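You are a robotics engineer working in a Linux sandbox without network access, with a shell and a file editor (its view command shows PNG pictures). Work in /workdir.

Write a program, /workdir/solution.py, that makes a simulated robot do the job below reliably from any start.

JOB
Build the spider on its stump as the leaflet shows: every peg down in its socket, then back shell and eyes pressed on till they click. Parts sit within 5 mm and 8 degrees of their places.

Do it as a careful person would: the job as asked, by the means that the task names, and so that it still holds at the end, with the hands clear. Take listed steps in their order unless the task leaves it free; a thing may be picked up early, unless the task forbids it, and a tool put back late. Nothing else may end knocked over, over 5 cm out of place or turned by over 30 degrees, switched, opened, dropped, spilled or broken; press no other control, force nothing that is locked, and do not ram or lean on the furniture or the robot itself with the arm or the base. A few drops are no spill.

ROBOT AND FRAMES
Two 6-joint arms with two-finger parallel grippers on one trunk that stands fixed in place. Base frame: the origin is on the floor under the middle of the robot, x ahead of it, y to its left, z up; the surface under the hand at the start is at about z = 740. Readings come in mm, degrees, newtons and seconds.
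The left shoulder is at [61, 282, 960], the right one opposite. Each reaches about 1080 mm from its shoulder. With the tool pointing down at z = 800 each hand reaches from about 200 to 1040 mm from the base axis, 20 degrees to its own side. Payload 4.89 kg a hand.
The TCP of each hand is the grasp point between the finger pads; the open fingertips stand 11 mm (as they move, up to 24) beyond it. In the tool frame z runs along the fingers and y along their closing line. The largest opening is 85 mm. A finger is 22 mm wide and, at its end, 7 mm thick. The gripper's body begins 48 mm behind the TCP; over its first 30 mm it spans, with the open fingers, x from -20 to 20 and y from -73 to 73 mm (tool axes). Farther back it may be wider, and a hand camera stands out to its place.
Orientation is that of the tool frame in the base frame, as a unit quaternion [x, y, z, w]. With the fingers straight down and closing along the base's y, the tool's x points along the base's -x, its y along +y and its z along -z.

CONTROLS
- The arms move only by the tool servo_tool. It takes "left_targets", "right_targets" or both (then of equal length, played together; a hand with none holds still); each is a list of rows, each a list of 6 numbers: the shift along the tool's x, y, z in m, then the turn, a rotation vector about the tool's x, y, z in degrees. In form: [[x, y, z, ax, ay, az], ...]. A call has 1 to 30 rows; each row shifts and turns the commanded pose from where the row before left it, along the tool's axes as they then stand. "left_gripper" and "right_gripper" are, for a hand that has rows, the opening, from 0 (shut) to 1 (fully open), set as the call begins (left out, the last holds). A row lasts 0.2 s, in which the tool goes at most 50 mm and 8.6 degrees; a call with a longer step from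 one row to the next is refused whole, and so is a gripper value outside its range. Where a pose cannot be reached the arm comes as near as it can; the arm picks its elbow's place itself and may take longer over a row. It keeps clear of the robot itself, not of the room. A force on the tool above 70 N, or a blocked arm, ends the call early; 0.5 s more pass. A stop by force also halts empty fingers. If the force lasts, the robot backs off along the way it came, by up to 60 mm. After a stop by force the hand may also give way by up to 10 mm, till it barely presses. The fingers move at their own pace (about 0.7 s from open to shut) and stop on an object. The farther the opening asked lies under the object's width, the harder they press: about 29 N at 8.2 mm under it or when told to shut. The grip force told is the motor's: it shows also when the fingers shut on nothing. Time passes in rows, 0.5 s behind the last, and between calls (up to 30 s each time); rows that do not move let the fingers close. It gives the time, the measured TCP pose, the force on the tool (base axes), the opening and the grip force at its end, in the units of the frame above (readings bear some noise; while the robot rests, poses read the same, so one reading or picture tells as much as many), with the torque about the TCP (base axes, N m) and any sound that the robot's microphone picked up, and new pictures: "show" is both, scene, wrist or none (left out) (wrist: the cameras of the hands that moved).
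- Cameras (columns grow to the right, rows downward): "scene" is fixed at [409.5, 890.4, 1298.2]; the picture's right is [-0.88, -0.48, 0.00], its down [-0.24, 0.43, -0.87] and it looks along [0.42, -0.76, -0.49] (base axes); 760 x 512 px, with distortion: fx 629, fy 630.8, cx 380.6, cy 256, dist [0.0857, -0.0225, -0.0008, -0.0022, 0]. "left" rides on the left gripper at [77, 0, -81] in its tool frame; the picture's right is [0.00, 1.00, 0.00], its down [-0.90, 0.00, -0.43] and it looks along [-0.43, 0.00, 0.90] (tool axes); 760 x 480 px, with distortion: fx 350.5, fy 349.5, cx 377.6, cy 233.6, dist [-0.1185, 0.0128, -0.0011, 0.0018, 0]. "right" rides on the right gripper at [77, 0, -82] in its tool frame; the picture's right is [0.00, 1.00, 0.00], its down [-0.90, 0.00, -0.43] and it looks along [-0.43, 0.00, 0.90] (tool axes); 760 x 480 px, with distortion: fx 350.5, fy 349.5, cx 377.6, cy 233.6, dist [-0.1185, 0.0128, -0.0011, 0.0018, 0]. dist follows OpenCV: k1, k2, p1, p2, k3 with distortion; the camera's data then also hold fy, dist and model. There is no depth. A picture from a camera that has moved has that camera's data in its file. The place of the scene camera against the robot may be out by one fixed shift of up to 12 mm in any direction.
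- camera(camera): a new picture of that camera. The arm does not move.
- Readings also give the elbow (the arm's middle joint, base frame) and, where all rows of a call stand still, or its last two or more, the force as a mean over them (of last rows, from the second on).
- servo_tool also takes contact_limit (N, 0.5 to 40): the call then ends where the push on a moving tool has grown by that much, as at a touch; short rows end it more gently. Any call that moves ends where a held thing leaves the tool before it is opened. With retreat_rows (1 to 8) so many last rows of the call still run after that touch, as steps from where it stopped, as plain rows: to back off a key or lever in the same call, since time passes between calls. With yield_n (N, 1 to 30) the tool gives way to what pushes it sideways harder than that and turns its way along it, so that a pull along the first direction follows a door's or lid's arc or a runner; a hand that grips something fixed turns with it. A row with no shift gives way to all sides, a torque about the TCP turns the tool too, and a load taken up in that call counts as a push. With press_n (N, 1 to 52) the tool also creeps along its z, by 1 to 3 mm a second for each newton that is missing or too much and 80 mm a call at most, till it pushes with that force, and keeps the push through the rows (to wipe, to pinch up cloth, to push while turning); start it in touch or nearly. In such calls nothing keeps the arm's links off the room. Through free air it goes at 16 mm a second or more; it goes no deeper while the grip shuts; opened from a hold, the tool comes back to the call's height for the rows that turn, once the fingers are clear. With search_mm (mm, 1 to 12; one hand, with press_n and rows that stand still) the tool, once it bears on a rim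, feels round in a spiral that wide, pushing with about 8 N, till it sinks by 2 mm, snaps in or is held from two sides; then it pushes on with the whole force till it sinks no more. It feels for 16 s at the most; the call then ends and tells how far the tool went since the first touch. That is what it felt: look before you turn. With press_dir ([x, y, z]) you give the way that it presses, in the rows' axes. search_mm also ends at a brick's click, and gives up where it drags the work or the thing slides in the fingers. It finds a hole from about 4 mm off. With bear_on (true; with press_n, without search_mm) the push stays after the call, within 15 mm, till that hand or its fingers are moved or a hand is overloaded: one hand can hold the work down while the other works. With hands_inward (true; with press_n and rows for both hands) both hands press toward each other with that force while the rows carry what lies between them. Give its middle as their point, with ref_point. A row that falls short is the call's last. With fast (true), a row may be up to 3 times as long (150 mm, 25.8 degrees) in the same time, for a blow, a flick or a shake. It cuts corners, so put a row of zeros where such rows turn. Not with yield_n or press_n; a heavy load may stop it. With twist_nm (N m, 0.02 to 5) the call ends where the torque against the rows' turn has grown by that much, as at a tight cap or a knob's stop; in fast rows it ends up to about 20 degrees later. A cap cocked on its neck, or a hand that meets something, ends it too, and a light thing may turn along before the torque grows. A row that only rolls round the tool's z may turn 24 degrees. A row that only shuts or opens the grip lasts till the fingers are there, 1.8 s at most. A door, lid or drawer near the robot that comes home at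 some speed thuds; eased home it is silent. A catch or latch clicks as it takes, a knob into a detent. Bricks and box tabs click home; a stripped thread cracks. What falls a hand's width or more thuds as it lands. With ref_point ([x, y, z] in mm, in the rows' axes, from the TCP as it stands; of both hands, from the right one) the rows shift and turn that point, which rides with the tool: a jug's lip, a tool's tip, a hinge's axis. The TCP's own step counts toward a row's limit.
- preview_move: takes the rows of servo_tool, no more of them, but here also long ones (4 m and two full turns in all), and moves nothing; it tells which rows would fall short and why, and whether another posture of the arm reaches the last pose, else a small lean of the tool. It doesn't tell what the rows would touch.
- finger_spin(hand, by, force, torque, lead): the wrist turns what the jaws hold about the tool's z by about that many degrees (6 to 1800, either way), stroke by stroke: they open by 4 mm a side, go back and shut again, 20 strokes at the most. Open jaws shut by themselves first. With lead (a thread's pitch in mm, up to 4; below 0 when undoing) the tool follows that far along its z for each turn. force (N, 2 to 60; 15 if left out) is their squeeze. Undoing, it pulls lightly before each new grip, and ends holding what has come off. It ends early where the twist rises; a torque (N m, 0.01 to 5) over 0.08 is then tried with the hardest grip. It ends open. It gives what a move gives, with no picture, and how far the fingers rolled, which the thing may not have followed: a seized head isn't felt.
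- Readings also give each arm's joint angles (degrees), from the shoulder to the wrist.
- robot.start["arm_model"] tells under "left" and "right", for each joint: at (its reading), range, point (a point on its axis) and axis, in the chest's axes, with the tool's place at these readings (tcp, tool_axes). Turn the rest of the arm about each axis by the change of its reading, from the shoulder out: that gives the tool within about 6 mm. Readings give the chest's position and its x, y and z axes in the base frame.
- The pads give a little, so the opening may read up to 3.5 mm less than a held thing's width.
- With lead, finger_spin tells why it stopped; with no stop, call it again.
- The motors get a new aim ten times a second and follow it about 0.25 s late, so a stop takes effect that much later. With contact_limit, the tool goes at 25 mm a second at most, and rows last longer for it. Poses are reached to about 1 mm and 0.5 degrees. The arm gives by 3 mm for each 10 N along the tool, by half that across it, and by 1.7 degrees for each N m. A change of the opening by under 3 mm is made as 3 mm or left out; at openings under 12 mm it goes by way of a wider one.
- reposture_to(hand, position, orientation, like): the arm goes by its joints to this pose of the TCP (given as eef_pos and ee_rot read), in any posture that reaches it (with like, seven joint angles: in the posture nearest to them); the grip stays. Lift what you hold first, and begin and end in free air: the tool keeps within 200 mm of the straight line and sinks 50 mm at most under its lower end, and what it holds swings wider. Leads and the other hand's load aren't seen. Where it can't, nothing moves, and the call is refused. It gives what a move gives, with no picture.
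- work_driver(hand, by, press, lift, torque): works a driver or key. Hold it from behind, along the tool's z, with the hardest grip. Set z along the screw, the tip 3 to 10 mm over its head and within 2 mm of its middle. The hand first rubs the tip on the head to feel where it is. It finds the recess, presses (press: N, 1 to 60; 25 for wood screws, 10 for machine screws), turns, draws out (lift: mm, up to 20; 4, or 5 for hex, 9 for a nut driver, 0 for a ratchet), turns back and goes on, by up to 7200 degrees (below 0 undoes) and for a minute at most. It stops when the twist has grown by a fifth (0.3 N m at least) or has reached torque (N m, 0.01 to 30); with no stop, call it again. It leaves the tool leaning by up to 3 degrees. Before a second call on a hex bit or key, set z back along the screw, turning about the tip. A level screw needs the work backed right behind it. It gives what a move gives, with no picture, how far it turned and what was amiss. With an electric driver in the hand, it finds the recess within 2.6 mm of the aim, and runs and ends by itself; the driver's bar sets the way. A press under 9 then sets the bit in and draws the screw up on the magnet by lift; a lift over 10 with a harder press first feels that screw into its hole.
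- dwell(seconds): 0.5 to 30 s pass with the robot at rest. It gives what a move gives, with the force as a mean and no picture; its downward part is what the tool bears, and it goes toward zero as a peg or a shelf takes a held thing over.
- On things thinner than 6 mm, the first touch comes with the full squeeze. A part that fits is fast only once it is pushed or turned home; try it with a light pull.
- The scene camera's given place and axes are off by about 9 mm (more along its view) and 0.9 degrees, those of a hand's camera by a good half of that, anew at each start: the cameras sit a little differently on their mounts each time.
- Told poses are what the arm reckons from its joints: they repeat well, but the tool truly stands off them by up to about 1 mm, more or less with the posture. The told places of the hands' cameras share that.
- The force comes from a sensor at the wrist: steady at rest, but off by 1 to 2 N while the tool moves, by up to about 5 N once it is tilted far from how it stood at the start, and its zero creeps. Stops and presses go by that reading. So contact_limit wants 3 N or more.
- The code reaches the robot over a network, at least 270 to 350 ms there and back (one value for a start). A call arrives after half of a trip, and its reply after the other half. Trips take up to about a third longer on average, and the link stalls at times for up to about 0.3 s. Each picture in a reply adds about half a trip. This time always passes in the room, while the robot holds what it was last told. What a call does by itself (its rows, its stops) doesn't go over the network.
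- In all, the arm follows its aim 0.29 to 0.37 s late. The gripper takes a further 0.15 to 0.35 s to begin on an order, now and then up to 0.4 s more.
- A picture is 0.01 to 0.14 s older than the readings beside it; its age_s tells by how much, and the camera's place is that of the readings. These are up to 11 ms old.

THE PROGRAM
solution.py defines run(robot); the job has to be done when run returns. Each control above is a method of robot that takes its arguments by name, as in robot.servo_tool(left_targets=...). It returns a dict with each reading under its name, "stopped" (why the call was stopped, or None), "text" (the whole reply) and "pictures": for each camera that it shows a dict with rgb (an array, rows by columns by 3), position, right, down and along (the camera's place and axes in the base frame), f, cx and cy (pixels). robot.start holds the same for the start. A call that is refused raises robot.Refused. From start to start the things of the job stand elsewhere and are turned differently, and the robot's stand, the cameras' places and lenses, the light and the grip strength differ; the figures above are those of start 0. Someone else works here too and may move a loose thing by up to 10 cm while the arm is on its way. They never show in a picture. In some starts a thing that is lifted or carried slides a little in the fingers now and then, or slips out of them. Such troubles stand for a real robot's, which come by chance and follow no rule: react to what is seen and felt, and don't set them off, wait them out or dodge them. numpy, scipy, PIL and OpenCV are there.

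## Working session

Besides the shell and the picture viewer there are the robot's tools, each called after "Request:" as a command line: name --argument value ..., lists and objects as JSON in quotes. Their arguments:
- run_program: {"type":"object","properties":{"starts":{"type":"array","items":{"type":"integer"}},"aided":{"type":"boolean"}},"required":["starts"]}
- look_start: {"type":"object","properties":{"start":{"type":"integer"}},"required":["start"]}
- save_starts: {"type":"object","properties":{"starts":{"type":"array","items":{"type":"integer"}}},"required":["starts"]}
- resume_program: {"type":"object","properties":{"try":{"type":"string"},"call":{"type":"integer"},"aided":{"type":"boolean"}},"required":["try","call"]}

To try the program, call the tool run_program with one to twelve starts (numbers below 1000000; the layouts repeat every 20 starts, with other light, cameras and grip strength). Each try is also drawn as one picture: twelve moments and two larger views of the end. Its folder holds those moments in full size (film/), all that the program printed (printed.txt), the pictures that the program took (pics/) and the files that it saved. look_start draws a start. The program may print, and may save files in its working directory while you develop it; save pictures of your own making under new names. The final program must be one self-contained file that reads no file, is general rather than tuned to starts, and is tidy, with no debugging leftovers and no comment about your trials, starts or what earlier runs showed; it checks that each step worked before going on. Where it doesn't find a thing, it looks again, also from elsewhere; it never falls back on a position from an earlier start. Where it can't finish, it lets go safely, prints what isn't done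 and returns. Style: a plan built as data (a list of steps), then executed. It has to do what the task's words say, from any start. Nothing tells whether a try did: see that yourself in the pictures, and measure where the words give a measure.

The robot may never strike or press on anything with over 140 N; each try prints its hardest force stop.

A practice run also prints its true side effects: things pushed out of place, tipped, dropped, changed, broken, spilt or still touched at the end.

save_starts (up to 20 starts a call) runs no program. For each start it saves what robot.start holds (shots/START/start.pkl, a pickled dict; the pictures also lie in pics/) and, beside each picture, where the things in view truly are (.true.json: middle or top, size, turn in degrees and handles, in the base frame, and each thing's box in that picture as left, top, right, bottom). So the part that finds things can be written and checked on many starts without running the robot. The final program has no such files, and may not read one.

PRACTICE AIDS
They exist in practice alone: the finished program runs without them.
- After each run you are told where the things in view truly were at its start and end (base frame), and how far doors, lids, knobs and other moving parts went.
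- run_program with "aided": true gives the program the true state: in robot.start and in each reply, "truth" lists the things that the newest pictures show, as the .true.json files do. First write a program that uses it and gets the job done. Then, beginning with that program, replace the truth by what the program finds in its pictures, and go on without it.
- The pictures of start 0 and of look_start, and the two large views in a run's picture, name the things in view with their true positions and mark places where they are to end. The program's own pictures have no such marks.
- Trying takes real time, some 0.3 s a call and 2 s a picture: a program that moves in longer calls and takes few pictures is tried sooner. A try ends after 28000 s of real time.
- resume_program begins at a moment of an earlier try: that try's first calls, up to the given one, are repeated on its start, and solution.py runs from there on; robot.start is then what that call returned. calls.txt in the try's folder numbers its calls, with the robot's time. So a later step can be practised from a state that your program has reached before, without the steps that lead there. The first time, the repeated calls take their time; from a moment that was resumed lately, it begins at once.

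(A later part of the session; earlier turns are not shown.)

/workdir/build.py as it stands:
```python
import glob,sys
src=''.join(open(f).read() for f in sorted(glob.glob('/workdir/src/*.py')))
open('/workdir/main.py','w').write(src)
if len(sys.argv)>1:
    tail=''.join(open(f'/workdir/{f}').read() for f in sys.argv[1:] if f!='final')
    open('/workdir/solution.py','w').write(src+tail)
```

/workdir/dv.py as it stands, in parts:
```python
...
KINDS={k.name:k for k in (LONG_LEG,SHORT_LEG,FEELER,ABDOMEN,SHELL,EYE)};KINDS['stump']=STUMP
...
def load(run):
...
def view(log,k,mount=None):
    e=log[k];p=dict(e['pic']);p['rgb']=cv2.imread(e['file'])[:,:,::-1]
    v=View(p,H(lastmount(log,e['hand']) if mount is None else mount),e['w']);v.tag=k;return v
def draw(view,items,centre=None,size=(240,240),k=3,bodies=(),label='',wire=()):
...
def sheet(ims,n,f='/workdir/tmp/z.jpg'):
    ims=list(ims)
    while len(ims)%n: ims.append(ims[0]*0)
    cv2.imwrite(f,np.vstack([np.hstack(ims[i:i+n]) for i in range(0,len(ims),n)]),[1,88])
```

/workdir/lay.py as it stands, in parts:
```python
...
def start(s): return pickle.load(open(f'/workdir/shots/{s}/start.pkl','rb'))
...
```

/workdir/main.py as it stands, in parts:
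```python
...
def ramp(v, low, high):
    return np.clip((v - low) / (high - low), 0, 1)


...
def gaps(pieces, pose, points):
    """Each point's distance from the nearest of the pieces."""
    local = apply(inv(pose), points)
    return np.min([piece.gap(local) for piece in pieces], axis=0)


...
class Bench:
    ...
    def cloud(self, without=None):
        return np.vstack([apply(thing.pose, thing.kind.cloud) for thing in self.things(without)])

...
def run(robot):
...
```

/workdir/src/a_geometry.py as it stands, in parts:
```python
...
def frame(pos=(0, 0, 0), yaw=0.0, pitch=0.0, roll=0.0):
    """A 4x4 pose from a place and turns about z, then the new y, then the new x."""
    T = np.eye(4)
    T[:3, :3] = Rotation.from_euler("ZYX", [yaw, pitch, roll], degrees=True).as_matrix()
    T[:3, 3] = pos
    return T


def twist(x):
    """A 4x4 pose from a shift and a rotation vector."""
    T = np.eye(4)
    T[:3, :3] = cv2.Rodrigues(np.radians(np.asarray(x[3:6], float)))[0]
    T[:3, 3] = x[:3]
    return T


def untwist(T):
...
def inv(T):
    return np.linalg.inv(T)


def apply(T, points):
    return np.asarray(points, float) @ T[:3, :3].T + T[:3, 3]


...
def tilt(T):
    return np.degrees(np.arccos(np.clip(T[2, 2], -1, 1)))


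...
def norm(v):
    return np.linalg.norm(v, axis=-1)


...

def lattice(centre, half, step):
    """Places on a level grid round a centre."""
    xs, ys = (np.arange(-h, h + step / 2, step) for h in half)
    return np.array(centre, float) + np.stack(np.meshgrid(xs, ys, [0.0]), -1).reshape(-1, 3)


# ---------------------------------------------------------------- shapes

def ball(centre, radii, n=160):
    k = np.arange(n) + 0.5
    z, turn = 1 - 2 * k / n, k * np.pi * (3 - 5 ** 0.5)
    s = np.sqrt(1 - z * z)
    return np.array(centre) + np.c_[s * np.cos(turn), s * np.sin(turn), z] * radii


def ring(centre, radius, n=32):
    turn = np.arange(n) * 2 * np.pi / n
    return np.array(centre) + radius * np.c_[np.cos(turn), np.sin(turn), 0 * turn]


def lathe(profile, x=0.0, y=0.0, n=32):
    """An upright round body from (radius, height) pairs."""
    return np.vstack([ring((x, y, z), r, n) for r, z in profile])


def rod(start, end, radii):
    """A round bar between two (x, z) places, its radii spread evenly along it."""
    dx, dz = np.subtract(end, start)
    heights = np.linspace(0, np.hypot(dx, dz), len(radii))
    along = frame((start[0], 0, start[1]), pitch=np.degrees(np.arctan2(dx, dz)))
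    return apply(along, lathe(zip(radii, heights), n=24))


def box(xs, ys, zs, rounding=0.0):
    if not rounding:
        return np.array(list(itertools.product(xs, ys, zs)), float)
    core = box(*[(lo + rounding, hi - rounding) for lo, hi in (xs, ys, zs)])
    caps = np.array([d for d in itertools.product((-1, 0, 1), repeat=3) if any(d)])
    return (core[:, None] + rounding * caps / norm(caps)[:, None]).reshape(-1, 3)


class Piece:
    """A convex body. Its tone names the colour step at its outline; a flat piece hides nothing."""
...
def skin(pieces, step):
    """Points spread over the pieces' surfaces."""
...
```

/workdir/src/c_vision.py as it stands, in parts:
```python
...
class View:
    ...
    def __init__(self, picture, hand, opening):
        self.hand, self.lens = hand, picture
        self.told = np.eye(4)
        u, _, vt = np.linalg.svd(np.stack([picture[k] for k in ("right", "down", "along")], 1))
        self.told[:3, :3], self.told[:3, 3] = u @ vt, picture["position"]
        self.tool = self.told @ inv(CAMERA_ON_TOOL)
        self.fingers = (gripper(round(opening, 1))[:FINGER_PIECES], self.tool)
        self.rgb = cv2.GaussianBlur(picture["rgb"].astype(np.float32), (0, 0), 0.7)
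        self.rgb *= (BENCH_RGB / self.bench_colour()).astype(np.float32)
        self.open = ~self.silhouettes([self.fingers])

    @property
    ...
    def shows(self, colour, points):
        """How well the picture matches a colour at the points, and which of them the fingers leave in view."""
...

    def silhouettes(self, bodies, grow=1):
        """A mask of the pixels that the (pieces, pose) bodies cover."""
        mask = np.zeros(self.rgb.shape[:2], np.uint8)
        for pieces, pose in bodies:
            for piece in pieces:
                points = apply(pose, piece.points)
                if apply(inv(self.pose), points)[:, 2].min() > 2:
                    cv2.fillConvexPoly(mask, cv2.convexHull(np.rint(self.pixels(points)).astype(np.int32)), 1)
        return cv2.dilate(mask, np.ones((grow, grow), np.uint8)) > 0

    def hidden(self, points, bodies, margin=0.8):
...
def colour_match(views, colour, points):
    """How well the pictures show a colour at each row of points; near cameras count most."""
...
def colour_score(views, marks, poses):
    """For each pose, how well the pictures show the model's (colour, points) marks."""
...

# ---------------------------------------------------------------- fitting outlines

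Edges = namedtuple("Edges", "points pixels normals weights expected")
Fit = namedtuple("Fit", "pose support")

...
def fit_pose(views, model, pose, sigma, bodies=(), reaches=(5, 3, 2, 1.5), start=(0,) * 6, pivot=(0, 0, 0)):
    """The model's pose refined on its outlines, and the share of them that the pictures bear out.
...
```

View /workdir/tmp/z.jpg

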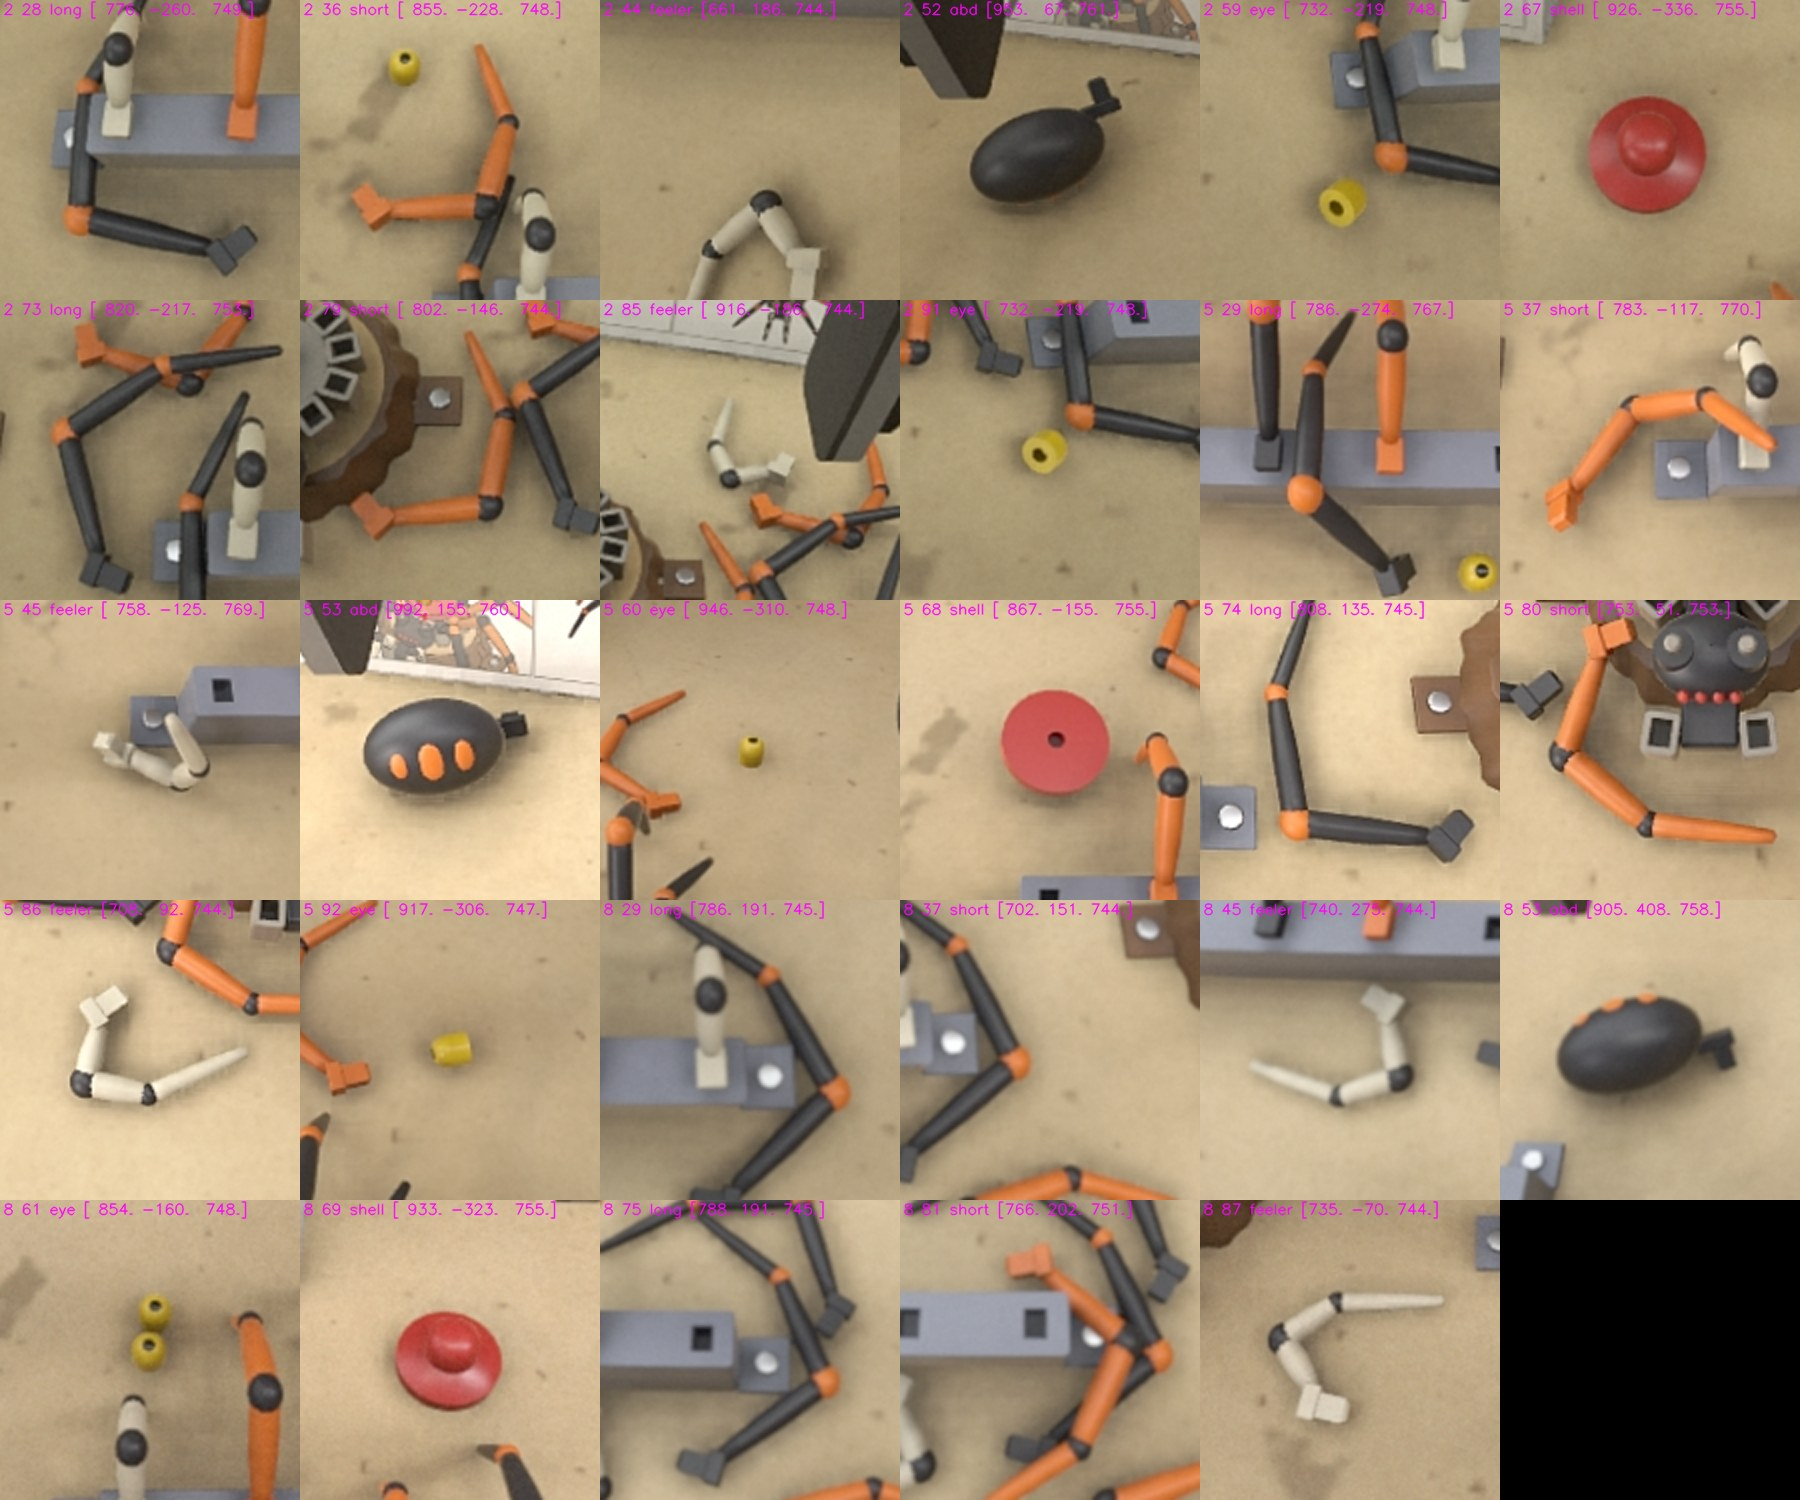

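```bash
cd /workdir; cp -r src tmp/src_before_recovery; python3 - <<'E'
import re
p='src/a_geometry.py';s=open(p).read()
s=s.replace('''def twist(x):
    """A 4x4 pose from a shift and a rotation vector."""
    T = np.eye(4)
    T[:3, :3] = cv2.Rodrigues(np.radians(np.asarray(x[3:6], float)))[0]
    T[:3, 3] = x[:3]
    return T
''','''def twist(x):
    """A 4x4 pose from a shift and a rotation vector, or a stack of poses from rows of these."""
    x = np.asarray(x, float)
    T = np.tile(np.eye(4), (*x.shape[:-1], 1, 1))
    T[..., :3, :3] = Rotation.from_rotvec(np.radians(x[..., 3:])).as_matrix()
    T[..., :3, 3] = x[..., :3]
    return T
''')
s=s.replace('''def lattice(centre, half, step):
    """Places on a level grid round a centre."""
    xs, ys = (np.arange(-h, h + step / 2, step) for h in half)
    return np.array(centre, float) + np.stack(np.meshgrid(xs, ys, [0.0]), -1).reshape(-1, 3)
''','''def lattice(centre, half, step):
    """Places on a grid round a centre; it is level unless a half height is given."""
    axes = (np.arange(-h, h + step / 2, step) for h in (*half, 0.0)[:3])
    return np.array(centre, float) + np.stack(np.meshgrid(*axes), -1).reshape(-1, 3)


def upright_along(direction):
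    """A turn that takes the z axis to the direction."""
    x, y, z = direction
    return frame(yaw=np.degrees(np.arctan2(y, x)), pitch=np.degrees(np.arctan2(np.hypot(x, y), z)))
''')
s=s.replace('''def ring(centre''','''def star(centre, radii):
    """A centre and six points round it."""
    return np.array(centre) + np.vstack([np.zeros(3), np.eye(3), -np.eye(3)]) * radii


def ring(centre''')
open(p,'w').write(s)
E
cat > src/b_models.py <<'E'


# ---------------------------------------------------------------- the kit

BENCH_Z = 740.0
SEAT_Z = 782.0  # tops of the sockets and racks; the frames of the stump and of the pegs lie at this height
PEG_LENGTH = 11.5


def socket(x, y, yaw):
    return frame((x, y, 0), yaw)


def leg_socket(yaw):
    return frame(yaw=yaw) @ frame((30, 0, 0))


ABDOMEN_SOCKETS = [socket(31, 0, 0)]
LONG_SOCKETS = [leg_socket(a) for a in (42, -42, 138, -138)]
SHORT_SOCKETS = [leg_socket(a) for a in (74, -74, 106, -106)]
FEELER_SOCKETS = [socket(-72, 17, 174), socket(-72, -17, -174)]
SOCKETS = ABDOMEN_SOCKETS + LONG_SOCKETS + SHORT_SOCKETS + FEELER_SOCKETS
SHELL_SEATS = [frame((0, 0, 8))]
EYE_SEATS = [frame((-46, 12.5, 17)), frame((-46, -12.5, 17))]

SPINS = range(0, 360, 15)
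Handle = namedtuple("Handle", "pose width reaches leans spins")  # a stretch, along the pose's z, to grip across

PEG = box((-4.5, 4.5), (-3.5, 3.5), (-PEG_LENGTH, 0.5), 0.6)
HIP_MARK = np.array([(0, 0, 3.5), (-3, 0, 3.5), (0, 0, -3), (0, 0, -8)])
HIP_HANDLES = [Handle(frame((-6, 0, 3.5), pitch=-90), 10.0, (8, 4), (90, 70, 50), (0, 180)),
               Handle(frame((-7, 0, -2.2), pitch=-90), 18.5, (8, 3.5), (90, 70, 50), (90, 270))]


class Model:
    """A thing's shape as convex pieces, and its colours from above as (colour, points) marks."""

    def __init__(self, pieces, marks=(), step=2.0):
        self.pieces, self.marks, self.cloud = pieces, marks, skin(pieces, step)


class Kind(Model):
    """A kind of part.

    It is gripped at its hold point, where it is width wide, the fingertips going reach beyond that. For when
    it has fallen, it has inner marks, which show from any side, and handles. Round parts have no stand."""

    def __init__(self, name, pieces, marks, inner, handles, hold, reach, width, stand=None):
        super().__init__(pieces, marks)
        self.name, self.inner, self.handles = name, inner, handles
        self.hold, self.reach, self.width = np.array(hold, float), reach, width
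        self.stand, self.round = stand, stand is None


STUMP = Model(
    [Piece(apply(s, box((-4.8, 4.8), (-3.8, 3.8), [0])), "dark") for s in SOCKETS]
    + [Piece(apply(s, box((-7, 7), (-6, 6), (-16, -1.2)))) for s in SOCKETS]
    + [Piece(lathe([(4, 8), (4, 13.3)]), "light"), Piece(lathe([(10.95, -1), (10.95, 7.65)]), "dark")]
    + [Piece(lathe([(3, 17), (3, 22.3)], *s[:2, 3]), "light") for s in EYE_SEATS]
    + [Piece(lathe([(7, 0), (7, 17)], *s[:2, 3])) for s in EYE_SEATS]
    + [Piece(ball((-44, 0, -1), (16, 22, 14))), Piece(lathe([(23, -16), (23, -1.2)])),
       Piece(lathe([(56, -42), (47, -16)])), Piece(box((-11, 11), (-72, 72), (-42, -35)))],
    [("dark", np.array([(-44, 0, 12), (-36, 0, 10), (-52, 0, 10), (0, 8, 8), (0, -8, 8), (-8, 0, 8)])),
     ("dark", np.array([s[:3, 3] for s in SOCKETS])),
     ("grey", ring((0, 0, -1), 19, 12)),
     ("grey", np.vstack([apply(s, [(0, 5, 0), (0, -5, 0), (6, 0, 0)]) for s in FEELER_SOCKETS])),
     ("brown", np.array([(x, y, -36) for x in (-5, 5) for y in (-52, 52)], float)),
     ("bench", ring((0, 0, -42), 100, 12))], 3.0)
RACK = Model([Piece(box((-11, 12), (-23, 23), (-42, -1))), Piece(box((-11, 12), (-40, 40), (-42, -35)))],
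             [("steel", box((-6, 6), (-13, 13), [-1]))], 4.0)
CRADLE = Model([Piece(box((-11, 13), (-11, 11), (-42, -1))), Piece(box((13, 55), (-11, 11), (-42, -9))),
                Piece(box((-33, 77), (-11, 11), (-42, -35)))],
               [("steel", box((-28, -16), (-6, 6), [-36]))], 4.0)


def limb(name, knee, ankle, foot, girth, tone, joint, hold, width):
    """A leg or feeler in the frame of its peg: x runs out along it, z up."""
    hip, knee, ankle, foot = (np.array([x, 0, z]) for x, z in ((6.1, 5.0), knee, ankle, foot))
    pieces = [
        Piece(box((-6, 7), (-5, 5), (0, 7), 0.6), tone),
        Piece(PEG, tone),
        Piece(rod(hip, knee, girth * np.array([3.5, 4.85, 5.35, 5.2])), tone),
        Piece(rod(knee, ankle, girth * np.array([5.2, 5.5, 5.1, 3.9])), tone),
        Piece(rod(ankle, foot, girth * np.array([4.0, 3.9, 3.3, 2.05])), tone),
        Piece(ball(knee, 6.3 * girth ** 2), joint),
        Piece(ball(ankle, 5.05 * girth ** 2), joint),
    ]
    thigh, shin, toe = (np.linspace(a, b, 5)[1:4] for a, b in ((hip, knee), (knee, ankle), (ankle, foot)))
    marks = [(joint, knee + box((0, -2), (0, -2.5, 2.5), [2])), (tone, thigh), (tone, box((-3, 3), (-2.5, 2.5), [6])),
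             ("not " + tone, np.vstack([thigh + (0, y, 0) for y in (-12, 12)]))]
    if tone != "cream":  # in shade, cream is too like the bench
        marks.append((tone, np.vstack([shin[1:], toe])))
    inner = [(joint, star(knee, 2.5)), (joint, star(ankle, 1.5)), (tone, thigh), (tone, shin), (tone, toe),
             (tone, HIP_MARK)]
    bars = [(shin[2], ankle - knee, width), (toe[0], foot - ankle, 8.0), (toe[1], foot - ankle, 8.0)]
    handles = [Handle(frame(place) @ upright_along(way), size, (8, 3.5), (90, 65, 115), SPINS)
               for place, way, size in bars]
    return Kind(name, pieces, marks, inner, handles + HIP_HANDLES, hold, 22.0, width, RACK)


def abdomen():
    centre, radii = np.array([40.0, 0, 14.1]), np.array([34.65, 23.8, 21.65])

    def on_back(points):
        flat = (points - centre)[:, :2] / radii[:2]
        return np.c_[points[:, :2], centre[2] + 0.5 + radii[2] * np.sqrt(1 - (flat ** 2).sum(1))]

    spots = [(25.2, 4.3, 7.3), (41.6, 4.8, 8.4), (57.4, 3.8, 6.0)]
    pieces = [Piece(box((-7, 11.5), (-5, 5), (0, 7), 0.6), "dark"), Piece(PEG, "dark"),
              Piece(ball(centre, radii, 700), "dark")]
    pieces += [Piece(on_back(ring((x, 0, 0), np.array([a, b, 0]))), "orange") for x, a, b in spots]
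    marks = [("spot", on_back(box((41.6, 25.2, 57.4), (0, -2.5, 2.5), [0]))),
             ("dark", on_back(box((20, 34, 50, 62), (-14, 14), [0]))),
             ("dark", box((-3, 1), (-2, 2), [6])), ("not dark", box((25, 55), (-33, 33), [14]))]
    inner = [("dark", star(centre, 18)), ("dark", ball(centre, 0.9 * radii, 16)), ("dark", HIP_MARK)]
    return Kind("abdomen", pieces, marks, inner, HIP_HANDLES, centre, 16.0, 47.4, CRADLE)


LONG_LEG = limb("long leg", (45.6, 38.3), (86.5, 7.7), (108.5, -38.6), 1.0, "dark", "orange", (39, 0, 34), 10.8)
SHORT_LEG = limb("short leg", (38.1, 30.2), (72.2, 5.9), (90.2, -38.3), 1.0, "orange", "dark", (33, 0, 28), 10.8)
FEELER = limb("feeler", (21.4, 22.2), (40.1, 4.3), (49.9, -38.9), 0.95, "cream", "dark", (21, 0, 26), 10.0)
ABDOMEN = abdomen()
SHELL = Kind(
    "back shell",
    pieces=[Piece(lathe([(26, 0), (26, 7.6), (13, 13)], n=64), "red"),
            Piece(lathe([(12.9, 13), (12.9, 23.5), (9.2, 27.5), (5, 29.2), (1, 29.8)], n=48), "red")],
    marks=[("red", ring((0, 0, 22), 5, 4)), ("red", ring((0, 0, 8), 21, 10)), ("not red", ring((0, 0, 6), 38, 10))],
    inner=[("red", star((0, 0, 12), 11)), ("red", ring((0, 0, 4), 23, 10)), ("red", ring((0, 0, 23), 10, 5))],
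    handles=[Handle(frame((0, 0, 22)), 25.6, (5,), range(0, 61, 10), SPINS),
             Handle(frame((0, 0, 4)), 52.0, (4,), range(0, 181, 15), SPINS)],
    hold=(0, 0, 19.5), reach=5.3, width=25.6)
EYE = Kind(
    "eye",
    pieces=[Piece(lathe([(7.45, 0), (7.45, 10), (5.9, 13.6), (3, 15.5)], n=48), "yellow"),
            Piece(ring((0, 0, 15.95), 2.75), "dark")],
    marks=[("yellow", ring((0, 0, 5), 4, 6)), ("yellow", ring((0, 0, 10), 5.5, 8)),
           ("not yellow", ring((0, 0, 8), 17, 10))],
    inner=[("yellow", star((0, 0, 7.5), 4.5)), ("yellow", ring((0, 0, 2), 6, 6))],
    handles=[Handle(frame((0, 0, 8)), 14.9, (5, 2, -1), range(0, 181, 15), SPINS)],
    hold=(0, 0, 8), reach=5.3, width=14.9)
E
python3 - <<'E'
p='/workdir/src/a_geometry.py';s=open(p).read()
s=s.replace('''    """A round bar between two (x, z) places, its radii spread evenly along it."""
    dx, dz = np.subtract(end, start)
    heights = np.linspace(0, np.hypot(dx, dz), len(radii))
    along = frame((start[0], 0, start[1]), pitch=np.degrees(np.arctan2(dx, dz)))
    return apply(along, lathe(zip(radii, heights), n=24))
''','''    """A round bar between two places, its radii spread evenly along it."""
    heights = np.linspace(0, norm(end - start), len(radii))
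    return apply(frame(start) @ upright_along(end - start), lathe(zip(radii, heights), n=24))
''')
open(p,'w').write(s)
p='/workdir/src/c_vision.py';s=open(p).read()
s=s.replace('''        self.open = ~self.silhouettes([self.fingers])
''','''        self.open = np.ones(self.rgb.shape[:2], bool)
        self.mask([self.fingers], 1)
''')
s=s.replace('''    def silhouettes(self, bodies, grow=1):
        """A mask of the pixels that the (pieces, pose) bodies cover."""''','''    def mask(self, bodies, grow):
        """Leave the pixels that the (pieces, pose) bodies cover out of all searches for colours."""''')
s=s.replace('''        return cv2.dilate(mask, np.ones((grow, grow), np.uint8)) > 0
''','''        self.open &= cv2.dilate(mask, np.ones((grow, grow), np.uint8)) == 0
''')
s=s.replace('''

# ---------------------------------------------------------------- fitting outlines
''','''

def polish(views, kind, pose, sigma):
    """The (score, pose) near a pose where the part's inner marks match best."""
    rng, pivot = np.random.default_rng(0), frame(kind.hold)
    for scale in (1, 0.5, 0.25):
        steps = np.vstack([np.zeros(6), rng.normal(size=(600, 6)) * sigma * scale])
        poses = pose @ pivot @ twist(steps) @ inv(pivot)
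        scores = colour_score(views, kind.inner, poses)
        pose = poses[scores.argmax()]
    return scores.max(), pose


def leaders(scores, features, count, apart):
    """The indices of the best scores whose features lie apart."""
    chosen = []
    while len(chosen) < count and scores.max(initial=0) > 0.2:
        chosen.append(scores.argmax())
        scores = np.where(norm(features - features[chosen[-1]]) < apart, 0, scores)
    return chosen


def search_freely(views, kind, places, count):
    """Likely poses of a part that may lie in any way, its first inner mark at one of the places."""
    colour, key = kind.inner[0]
    places = places[colour_match(views, colour, places[:, None]) > 0.4]
    scores = colour_match(views, colour, places[:, None] + key - key[0])
    turns = np.array([upright_along(axis) for axis in ball((0, 0, 0), 1, 300)])
    turns = (turns[:, None] @ np.array([frame(yaw=a) for a in range(0, 1 if kind.round else 360, 12)])).reshape(-1, 4, 4)
    turns = turns @ frame(-key[0])
    depths = -(turns[:, 2, :3] @ kind.cloud[::7].T).min(1) - turns[:, 2, 3]
    poses = [frame(places[k]) @ turns[places[k, 2] - depths > BENCH_Z - 10] for k in leaders(scores, places, 12, 7)]
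    poses = np.vstack([np.zeros((0, 4, 4)), *poses])
    features = np.c_[poses[:, :3, 3] / 30, poses[:, :3, 2], poses[:, :3, 0] * (not kind.round)]
    return poses[leaders(colour_score(views, kind.inner, poses), features, count, 0.6)]


# ---------------------------------------------------------------- fitting outlines
''')
open(p,'w').write(s)
E
sed -i '/^SPINS = range/d' src/g_choose.py; python3 build.py
cat > t33.py <<'E'
from dv import *
import sys
KINDS.update(rack=RACK,cradle=CRADLE)
def find(views,K,places,bodies,count=14):
    out=[]
    for P in search_freely(views,K,places,count):
        if not K.round: _,P=polish(views,K,P,(1.5,1.5,1.5,5,5,5))
        f=fit_pose(views,K,P,(4,4,4,12,12,0 if K.round else 12),bodies,(6,4,3,2,1.5),pivot=K.hold)
        c=colour_score(views,K.inner,f.pose[None])[0];out.append((c*f.support,c,f.support,f.pose))
    return sorted(out,key=lambda o:-o[0])
if __name__=='__main__':
  ims=[];run=sys.argv[1]
  log=load(run);groups={}
  for k,e in enumerate(log):
    if 'drop' in e: groups.setdefault(tuple(e['drop'][1]),[]).append(k)
  fallen=[]
  for at,ks in groups.items():
    kn,at,known=log[ks[0]]['drop'];K=KINDS[kn];t=time.time()
    bodies=[(KINDS[n].pieces,P) for n,P in known if P[2,3]>0]+fallen
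    vs=[view(log,k) for k in ks]
    for v in vs: v.mask(bodies,5)
    r=find(vs,K,lattice((*at[:2],785),(240,240,42),3),bodies)
    print(ks[0],kn,len(ks),round(time.time()-t),[tuple(np.round(x[1:3],2).tolist()) for x in r[:4]],r and (apply(r[0][3],K.hold),round(tilt(r[0][3])),round(apply(r[0][3],K.cloud)[:,2].min(),1)))
    if r:
        P=r[0][3];ims+=[draw(v,[(K,P)],apply(P,K.cloud.mean(0)),(150,150),2,bodies,label=f'{ks[0]} {kn} {r[0][1]:.2f} {r[0][2]:.2f}') for v in vs[:2]]
        if r[0][0]>.3: fallen.append((K.pieces,P))
  sheet(ims,6,f'/workdir/tmp/z{run[-1]}.jpg')
E
(python3 t33.py 014_start2 > tmp/a.txt 2>&1 &  python3 t33.py 014_start5 > tmp/b.txt 2>&1; wait); cat tmp/a.txt tmp/b.txt
```

```text
Traceback (most recent call last):
  File "/workdir/t33.py", line 20, in <module>
    vs=[view(log,k) for k in ks]
        ~~~~^^^^^^^
  File "/workdir/dv.py", line 19, in view
    v=View(p,H(lastmount(log,e['hand']) if mount is None else mount),e['w']);v.tag=k;return v
  File "/workdir/main.py", line 348, in __init__
    self.tool = self.told @ inv(CAMERA_ON_TOOL)
                                ^^^^^^^^^^^^^^
NameError: name 'CAMERA_ON_TOOL' is not defined
Traceback (most recent call last):
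  File "/workdir/t33.py", line 20, in <module>
    vs=[view(log,k) for k in ks]
        ~~~~^^^^^^^
  File "/workdir/dv.py", line 19, in view
    v=View(p,H(lastmount(log,e['hand']) if mount is None else mount),e['w']);v.tag=k;return v
  File "/workdir/main.py", line 348, in __init__
    self.tool = self.told @ inv(CAMERA_ON_TOOL)
                                ^^^^^^^^^^^^^^
NameError: name 'CAMERA_ON_TOOL' is not defined
```

```bash
cd /workdir; python3 - <<'E'
old=open('tmp/src_before_recovery/b_models.py').read()
head=old[:old.index('\n\n# ---------------------------------------------------------------- the kit')]
s=open('src/b_models.py').read();open('src/b_models.py','w').write(head+s)
E
python3 build.py; export OMP_NUM_THREADS=1; (python3 t33.py 014_start2 > tmp/a.txt 2>&1 &  python3 t33.py 014_start5 > tmp/b.txt 2>&1; wait); cat tmp/a.txt tmp/b.txt
```

```text
28 long leg 4 5 [(0.88, 0.93), (0.88, 0.93), (0.88, 0.93), (0.88, 0.93)] (array([ 745.93, -242.99,  751.02]), 85, np.float64(740.5))
36 short leg 4 5 [(0.25, 0.18), (0.23, 0.18), (0.2, 0.2), (0.15, 0.25)] (array([1039.88,  -93.3 ,  817.43]), 60, np.float64(734.1))
44 feeler 4 2 [] []
52 abdomen 3 3 [(0.91, 0.65), (0.91, 0.59), (0.91, 0.53), (0.89, 0.49)] (array([950.23,  71.33, 759.67]), 123, np.float64(736.5))
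59 eye 4 2 [(1.0, 0.95), (1.0, 0.94), (1.0, 0.93), (0.96, 0.67)] (array([ 731.43, -218.23,  748.23]), 127, np.float64(740.2))
67 back shell 4 3 [(0.96, 0.66), (0.94, 0.64), (0.93, 0.65), (0.94, 0.53)] (array([ 926.37, -335.54,  760.32]), 1, np.float64(740.5))
73 long leg 4 4 [(0.86, 0.93), (0.86, 0.93), (0.86, 0.93), (0.86, 0.93)] (array([ 819.85, -182.44,  746.22]), 100, np.float64(740.2))
79 short leg 4 4 [(0.81, 0.86), (0.81, 0.86), (0.81, 0.86), (0.75, 0.36)] (array([ 850.3 , -228.36,  746.43]), 88, np.float64(740.1))
85 feeler 4 2 [] []
91 eye 4 2 [(1.0, 0.78), (0.99, 0.77), (1.0, 0.7), (1.0, 0.65)] (array([ 833.64, -234.73,  748.92]), 82, np.float64(740.4))
29 long leg 4 5 [(0.82, 0.87), (0.82, 0.87), (0.82, 0.87), (0.82, 0.86)] (array([ 759.17, -263.08,  789.  ]), 40, np.float64(740.4))
37 short leg 4 5 [(0.18, 0.27), (0.24, 0.16), (0.18, 0.21), (0.21, 0.18)] (array([1064.93,   34.01,  815.76]), 58, np.float64(746.5))
45 feeler 4 4 [(0.16, 0.28), (0.15, 0.29), (0.13, 0.29), (0.18, 0.18)] (array([756.58,  18.22, 788.71]), 111, np.float64(771.3))
53 abdomen 3 3 [(0.66, 0.64), (0.79, 0.38), (0.71, 0.36), (0.81, 0.31)] (array([991.74, 161.3 , 761.53]), 50, np.float64(738.7))
60 eye 4 0 [] []
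68 back shell 4 2 [(0.71, 0.7), (0.73, 0.47), (0.75, 0.38), (0.81, 0.34)] (array([ 861.61, -159.83,  781.83]), 11, np.float64(757.8))
74 long leg 4 4 [(0.85, 0.95), (0.85, 0.95), (0.85, 0.95), (0.85, 0.95)] (array([777.45, 149.89, 746.28]), 88, np.float64(739.5))
80 short leg 4 5 [(0.3, 0.11), (0.37, 0.08), (0.35, 0.07), (0.22, 0.1)] (array([754.33,  28.41, 818.2 ]), 14, np.float64(748.8))
86 feeler 4 1 [] []
92 eye 4 2 [(0.99, 0.72), (0.99, 0.69), (0.99, 0.64), (0.98, 0.62)] (array([ 915.07, -306.08,  749.4 ]), 114, np.float64(741.8))
```

```bash
cd /workdir; python3 - <<'E'
p='/workdir/src/c_vision.py';s=open(p).read()
s=s.replace('''    places = places[colour_match(views, colour, places[:, None]) > 0.4]
    scores = colour_match(views, colour, places[:, None] + key - key[0])
''','''    places = places[sum(np.multiply(*view.shows(colour, places)) for view in views) > 1.2]
    around = ring((0, 0, 0), 1.8 * norm(key - key[0]).max() + 6, 10)
    scores = colour_match(views, colour, places[:, None] + key - key[0])
    scores *= colour_match(views, "not " + colour, places[:, None] + around)
''')
s=s.replace("leaders(scores, places, 12, 7)","leaders(scores, places, 20, 6)")
open(p,'w').write(s)
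E
python3 build.py; export OMP_NUM_THREADS=1; (python3 t33.py 014_start2 > tmp/a.txt 2>&1 &  python3 t33.py 014_start5 > tmp/b.txt 2>&1; wait); python3 t33.py 014_start8 > tmp/c.txt; cat tmp/a.txt tmp/b.txt tmp/c.txt | sed 's/np.float64//;s/array//'
```

```text
28 long leg 4 5 [(0.88, 0.93), (0.88, 0.93), (0.88, 0.93), (0.87, 0.93)] (([ 745.92, -242.99,  751.03]), 85, (740.5))
36 short leg 4 5 [(0.86, 0.89), (0.86, 0.89), (0.59, 0.37), (0.46, 0.43)] (([ 825.2 , -237.03,  754.7 ]), 77, (740.2))
44 feeler 4 5 [(0.77, 0.44), (0.66, 0.42), (0.61, 0.44), (0.73, 0.33)] (([1015.28, -193.3 ,  785.21]), 132, (782.2))
52 abdomen 3 4 [(0.91, 0.88), (0.91, 0.87), (0.91, 0.83), (0.91, 0.6)] (([950.04,  71.3 , 760.09]), 142, (737.6))
59 eye 4 2 [(1.0, 0.95), (1.0, 0.94), (1.0, 0.93), (1.0, 0.63)] (([ 731.55, -218.12,  748.61]), 125, (740.6))
67 back shell 4 2 [(0.96, 0.66), (0.95, 0.66), (0.97, 0.64), (0.92, 0.65)] (([ 926.42, -335.59,  760.28]), 1, (740.4))
73 long leg 4 4 [(0.85, 0.93), (0.85, 0.93), (0.85, 0.93), (0.85, 0.93)] (([ 819.85, -182.45,  746.21]), 100, (740.2))
79 short leg 4 5 [(0.86, 0.88), (0.85, 0.88), (0.86, 0.88), (0.86, 0.87)] (([ 773.31, -159.63,  746.53]), 88, (740.3))
85 feeler 4 5 [(0.57, 0.68), (0.57, 0.67), (0.54, 0.52), (0.62, 0.4)] (([ 887.2 , -170.63,  745.77]), 88, (740.0))
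91 eye 4 2 [(0.75, 0.82), (0.68, 0.6), (0.58, 0.69), (0.74, 0.53)] (([ 833.19, -235.36,  749.93]), 77, (740.9))
29 long leg 4 6 [(0.82, 0.87), (0.82, 0.87), (0.82, 0.87), (0.82, 0.87)] (([ 759.17, -263.08,  788.98]), 40, (740.3))
37 short leg 4 5 [(0.21, 0.28), (0.25, 0.2), (0.2, 0.21), (0.14, 0.27)] (([1051.36,   57.05,  796.18]), 166, (787.1))
45 feeler 4 3 [(0.16, 0.28), (0.18, 0.22), (0.13, 0.24)] (([752.56,  30.3 , 763.77]), 137, (759.3))
53 abdomen 3 4 [(0.83, 0.33), (0.82, 0.33), (0.8, 0.33), (0.81, 0.29)] (([992.6 , 153.16, 763.36]), 114, (724.5))
60 eye 4 0 [] []
68 back shell 4 2 [(0.75, 0.7), (0.74, 0.7), (0.73, 0.7), (0.73, 0.66)] (([ 861.71, -158.87,  782.09]), 9, (758.9))
74 long leg 4 4 [(0.85, 0.95), (0.85, 0.95), (0.85, 0.95), (0.79, 0.63)] (([777.45, 149.89, 746.31]), 88, (739.5))
80 short leg 4 5 [(0.58, 0.88), (0.57, 0.88), (0.66, 0.47), (0.69, 0.43)] (([ 929.78, -219.25,  747.76]), 87, (741.2))
86 feeler 4 5 [(0.84, 0.69), (0.84, 0.69), (0.84, 0.69), (0.73, 0.4)] (([691.74, 120.59, 745.54]), 88, (739.7))
92 eye 4 2 [(1.0, 0.8), (1.0, 0.78), (1.0, 0.72), (0.99, 0.64)] (([ 915.2 , -305.93,  748.71]), 86, (740.7))
29 long leg 4 5 [(0.96, 0.94), (0.96, 0.94), (0.96, 0.93), (0.96, 0.93)] (([768.57, 162.9 , 745.45]), 88, (739.2))
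37 short leg 4 5 [(0.86, 0.87), (0.85, 0.88), (0.85, 0.88), (0.85, 0.87)] (([713.13, 181.66, 745.72]), 88, (739.5))
45 feeler 4 5 [(0.72, 0.6), (0.71, 0.6), (0.82, 0.34), (0.83, 0.32)] (([727.  , 245.9 , 745.95]), 87, (739.8))
53 abdomen 4 5 [(0.89, 0.76), (0.89, 0.75), (0.89, 0.71), (0.88, 0.49)] (([906.16, 415.76, 758.76]), 41, (736.2))
61 eye 4 2 [(0.98, 0.79), (0.88, 0.83), (0.97, 0.72), (0.94, 0.68)] (([ 853.18, -160.44,  743.34]), 174, (735.6))
69 back shell 4 2 [(0.95, 0.69), (0.95, 0.67), (0.95, 0.66), (0.94, 0.66)] (([ 932.72, -324.37,  760.05]), 2, (739.8))
75 long leg 4 4 [(0.86, 0.92), (0.86, 0.92), (0.86, 0.92), (0.86, 0.92)] (([853.68, 164.98, 745.26]), 89, (738.8))
81 short leg 4 4 [(0.35, 0.18), (0.25, 0.19), (0.32, 0.13), (0.38, 0.1)] (([734.94, 196.79, 755.24]), 123, (734.4))
87 feeler 4 5 [(0.82, 0.64), (0.84, 0.63), (0.58, 0.38), (0.6, 0.37)] (([738.2, -38.8, 746.1]), 88, (740.0))
```

```bash
cd /workdir; python3 - <<'E'
p='/workdir/src/c_vision.py';s=open(p).read()
a=s.index('def search_freely');b=s.index('\n\n# ---------------------------------------------------------------- fitting outlines')
s=s[:a]+'''def blobs(views, colour, places, radius):
    """The places where two pictures or more show a patch of that colour and size, the clearest first."""
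    places = places[sum(np.multiply(*view.shows(colour, places)) for view in views) > 1.2]
    scores = colour_match(views, colour, places[:, None] + star((0, 0, 0), 0.55 * radius))
    scores *= colour_match(views, "not " + colour, places[:, None] + ring((0, 0, 0), 2.2 * radius, 10))
    return places[leaders(scores, places, 16, 8)]


def search_freely(views, kind, places, count):
    """Likely poses of a part that may lie in any way, one of its inner marks at one of the places."""
    spins = np.array([frame(yaw=a) for a in range(0, 1 if kind.round else 360, 12)])
    turns = np.vstack([upright_along(axis) @ spins for axis in ball((0, 0, 0), 1, 300)])
    lowest = (turns[:, 2, :3] @ kind.cloud[::7].T).min(1)
    patches = {colour: blobs(views, colour, places, kind.width / 2) for colour in dict(kind.inner)}

    def best(poses, scores, count):
        features = np.c_[poses[:, :3, 3] / 20, poses[:, :3, 2], poses[:, :3, 0] * (not kind.round)]
        return [(scores[k], poses[k]) for k in leaders(scores, features, count, 0.6)]

    found = [(0.0, np.eye(4))]
    for colour, points in kind.inner:
        for place in patches[colour]:
            poses = frame(place) @ turns @ frame(-points.mean(0))
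            height = poses[:, 2, 3] + lowest - BENCH_Z
            poses[:, 2, 3] -= np.where(height < 3, height, 0)
            poses = poses[height > -8]
            found += best(poses, colour_score(views, kind.inner, poses), count)
    scores, poses = map(np.array, zip(*found))
    return [pose for _, pose in best(poses, scores, count)]
'''+s[b:]
open(p,'w').write(s)
s=open('t33.py').read()
s=s.replace("c=colour_score(views,K.inner,f.pose[None])[0];out.append((c*f.support,c,f.support,f.pose))","""c=colour_score(views,K.inner,f.pose[None])[0];pts=apply(f.pose,K.cloud[::3])
        gap=min([pts[:,2].min()-BENCH_Z]+[gaps(*b,pts).min()+1.5 for b in bodies if norm(b[1][:3,3]-f.pose[:3,3])<200])
        out.append((c*f.support*(.3+.7*ramp(abs(gap),7,2)),c,f.support,f.pose))""").replace("count=14","count=20")
s=s.replace("r=find(vs,K,lattice((*at[:2],785),(240,240,42),3),bodies)","pl=lattice((*at[:2],785),(240,240,42),3);r=find(vs,K,pl[pl[:,0]<1010],bodies)")
open('t33.py','w').write(s)
E
python3 build.py; export OMP_NUM_THREADS=1; (python3 t33.py 014_start2 > tmp/a.txt 2>&1 &  python3 t33.py 014_start5 > tmp/b.txt 2>&1; wait); python3 t33.py 014_start8 > tmp/c.txt; cat tmp/a.txt tmp/b.txt tmp/c.txt | sed 's/np.float64//;s/array//'
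```

```text
28 long leg 4 10 [(0.88, 0.93), (0.88, 0.93), (0.88, 0.93), (0.87, 0.94)] (([ 745.93, -242.99,  751.03]), 85, (740.5))
36 short leg 4 10 [(0.86, 0.89), (0.86, 0.89), (0.86, 0.88), (0.86, 0.88)] (([ 825.2 , -237.03,  754.7 ]), 77, (740.2))
44 feeler 4 12 [(0.8, 0.69), (0.8, 0.6), (0.64, 0.44), (0.74, 0.4)] (([694.44, 183.51, 745.28]), 89, (739.5))
52 abdomen 3 6 [(0.91, 0.89), (0.91, 0.88), (0.91, 0.87), (0.91, 0.84)] (([950.05,  71.28, 760.05]), 135, (737.3))
59 eye 4 3 [(1.0, 0.95), (1.0, 0.95), (1.0, 0.95), (1.0, 0.65)] (([ 731.38, -218.32,  747.9 ]), 131, (739.8))
67 back shell 4 3 [(0.96, 0.67), (0.96, 0.66), (0.96, 0.65), (0.93, 0.65)] (([ 926.3 , -335.7 ,  760.36]), 1, (740.4))
73 long leg 4 9 [(0.85, 0.93), (0.85, 0.93), (0.85, 0.93), (0.85, 0.93)] (([ 819.84, -182.45,  746.23]), 100, (740.2))
79 short leg 4 9 [(0.86, 0.88), (0.86, 0.88), (0.86, 0.88), (0.86, 0.87)] (([ 773.3 , -159.64,  746.61]), 88, (740.4))
85 feeler 4 11 [(0.58, 0.69), (0.57, 0.68), (0.55, 0.68), (0.63, 0.41)] (([ 887.  , -170.52,  746.02]), 87, (740.1))
91 eye 4 3 [(0.75, 1.0), (0.75, 0.82), (0.77, 0.6), (0.58, 0.7)] (([ 833.66, -235.15,  748.38]), 82, (739.8))
29 long leg 4 11 [(0.82, 0.87), (0.82, 0.87), (0.82, 0.87), (0.82, 0.87)] (([ 759.18, -263.06,  788.96]), 40, (740.3))
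37 short leg 4 10 [(0.39, 0.87), (0.39, 0.87), (0.39, 0.87), (0.39, 0.87)] (([ 798.55, -107.76,  746.43]), 133, (740.8))
45 feeler 4 12 [(0.74, 0.38), (0.66, 0.42), (0.85, 0.31), (0.61, 0.41)] (([1018.27,   81.03,  824.26]), 49, (783.3))
53 abdomen 3 6 [(0.6, 0.81), (0.6, 0.77), (0.83, 0.32), (0.77, 0.33)] (([991.36, 161.35, 761.7 ]), 58, (738.5))
60 eye 4 0 [] []
68 back shell 4 3 [(0.74, 0.48), (0.8, 0.33), (0.76, 0.34), (0.75, 0.35)] (([ 876.57, -158.51,  752.59]), 134, (740.4))
74 long leg 4 9 [(0.85, 0.95), (0.85, 0.95), (0.84, 0.95), (0.84, 0.95)] (([777.45, 149.9 , 746.29]), 88, (739.5))
80 short leg 4 9 [(0.77, 0.95), (0.77, 0.95), (0.77, 0.95), (0.77, 0.95)] (([755.77,  83.68, 748.48]), 106, (740.5))
86 feeler 4 11 [(0.84, 0.68), (0.84, 0.69), (0.84, 0.68), (0.84, 0.65)] (([691.89, 120.67, 745.  ]), 89, (739.2))
92 eye 4 3 [(1.0, 0.88), (1.0, 0.73), (1.0, 0.72), (1.0, 0.66)] (([ 915.17, -305.75,  748.65]), 85, (740.5))
29 long leg 4 9 [(0.96, 0.94), (0.96, 0.93), (0.96, 0.93), (0.96, 0.93)] (([768.57, 162.9 , 745.41]), 88, (739.2))
37 short leg 4 10 [(0.85, 0.88), (0.86, 0.87), (0.85, 0.88), (0.85, 0.87)] (([713.15, 181.65, 745.86]), 88, (739.4))
45 feeler 4 11 [(0.72, 0.6), (0.72, 0.6), (0.82, 0.34), (0.83, 0.32)] (([727.05, 245.94, 745.83]), 87, (739.8))
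53 abdomen 4 7 [(0.89, 0.73), (0.87, 0.21), (0.83, 0.2), (0.91, 0.19)] (([906.17, 415.69, 758.72]), 52, (735.7))
61 eye 4 3 [(0.88, 0.82), (0.98, 0.64), (0.94, 0.51), (0.8, 0.54)] (([ 853.05, -160.44,  748.78]), 5, (740.2))
69 back shell 4 3 [(0.95, 0.68), (0.95, 0.67), (0.94, 0.67), (0.95, 0.64)] (([ 933.12, -324.18,  759.84]), 2, (739.4))
75 long leg 4 8 [(0.86, 0.92), (0.86, 0.92), (0.86, 0.92), (0.86, 0.92)] (([853.71, 164.99, 745.2 ]), 89, (738.8))
81 short leg 4 9 [(0.35, 0.86), (0.35, 0.85), (0.35, 0.86), (0.35, 0.85)] (([781.9 , 174.52, 754.18]), 82, (741.3))
87 feeler 4 11 [(0.82, 0.64), (0.5, 0.2), (0.55, 0.29), (0.68, 0.24)] (([738.2 , -38.79, 746.09]), 88, (740.0))
```

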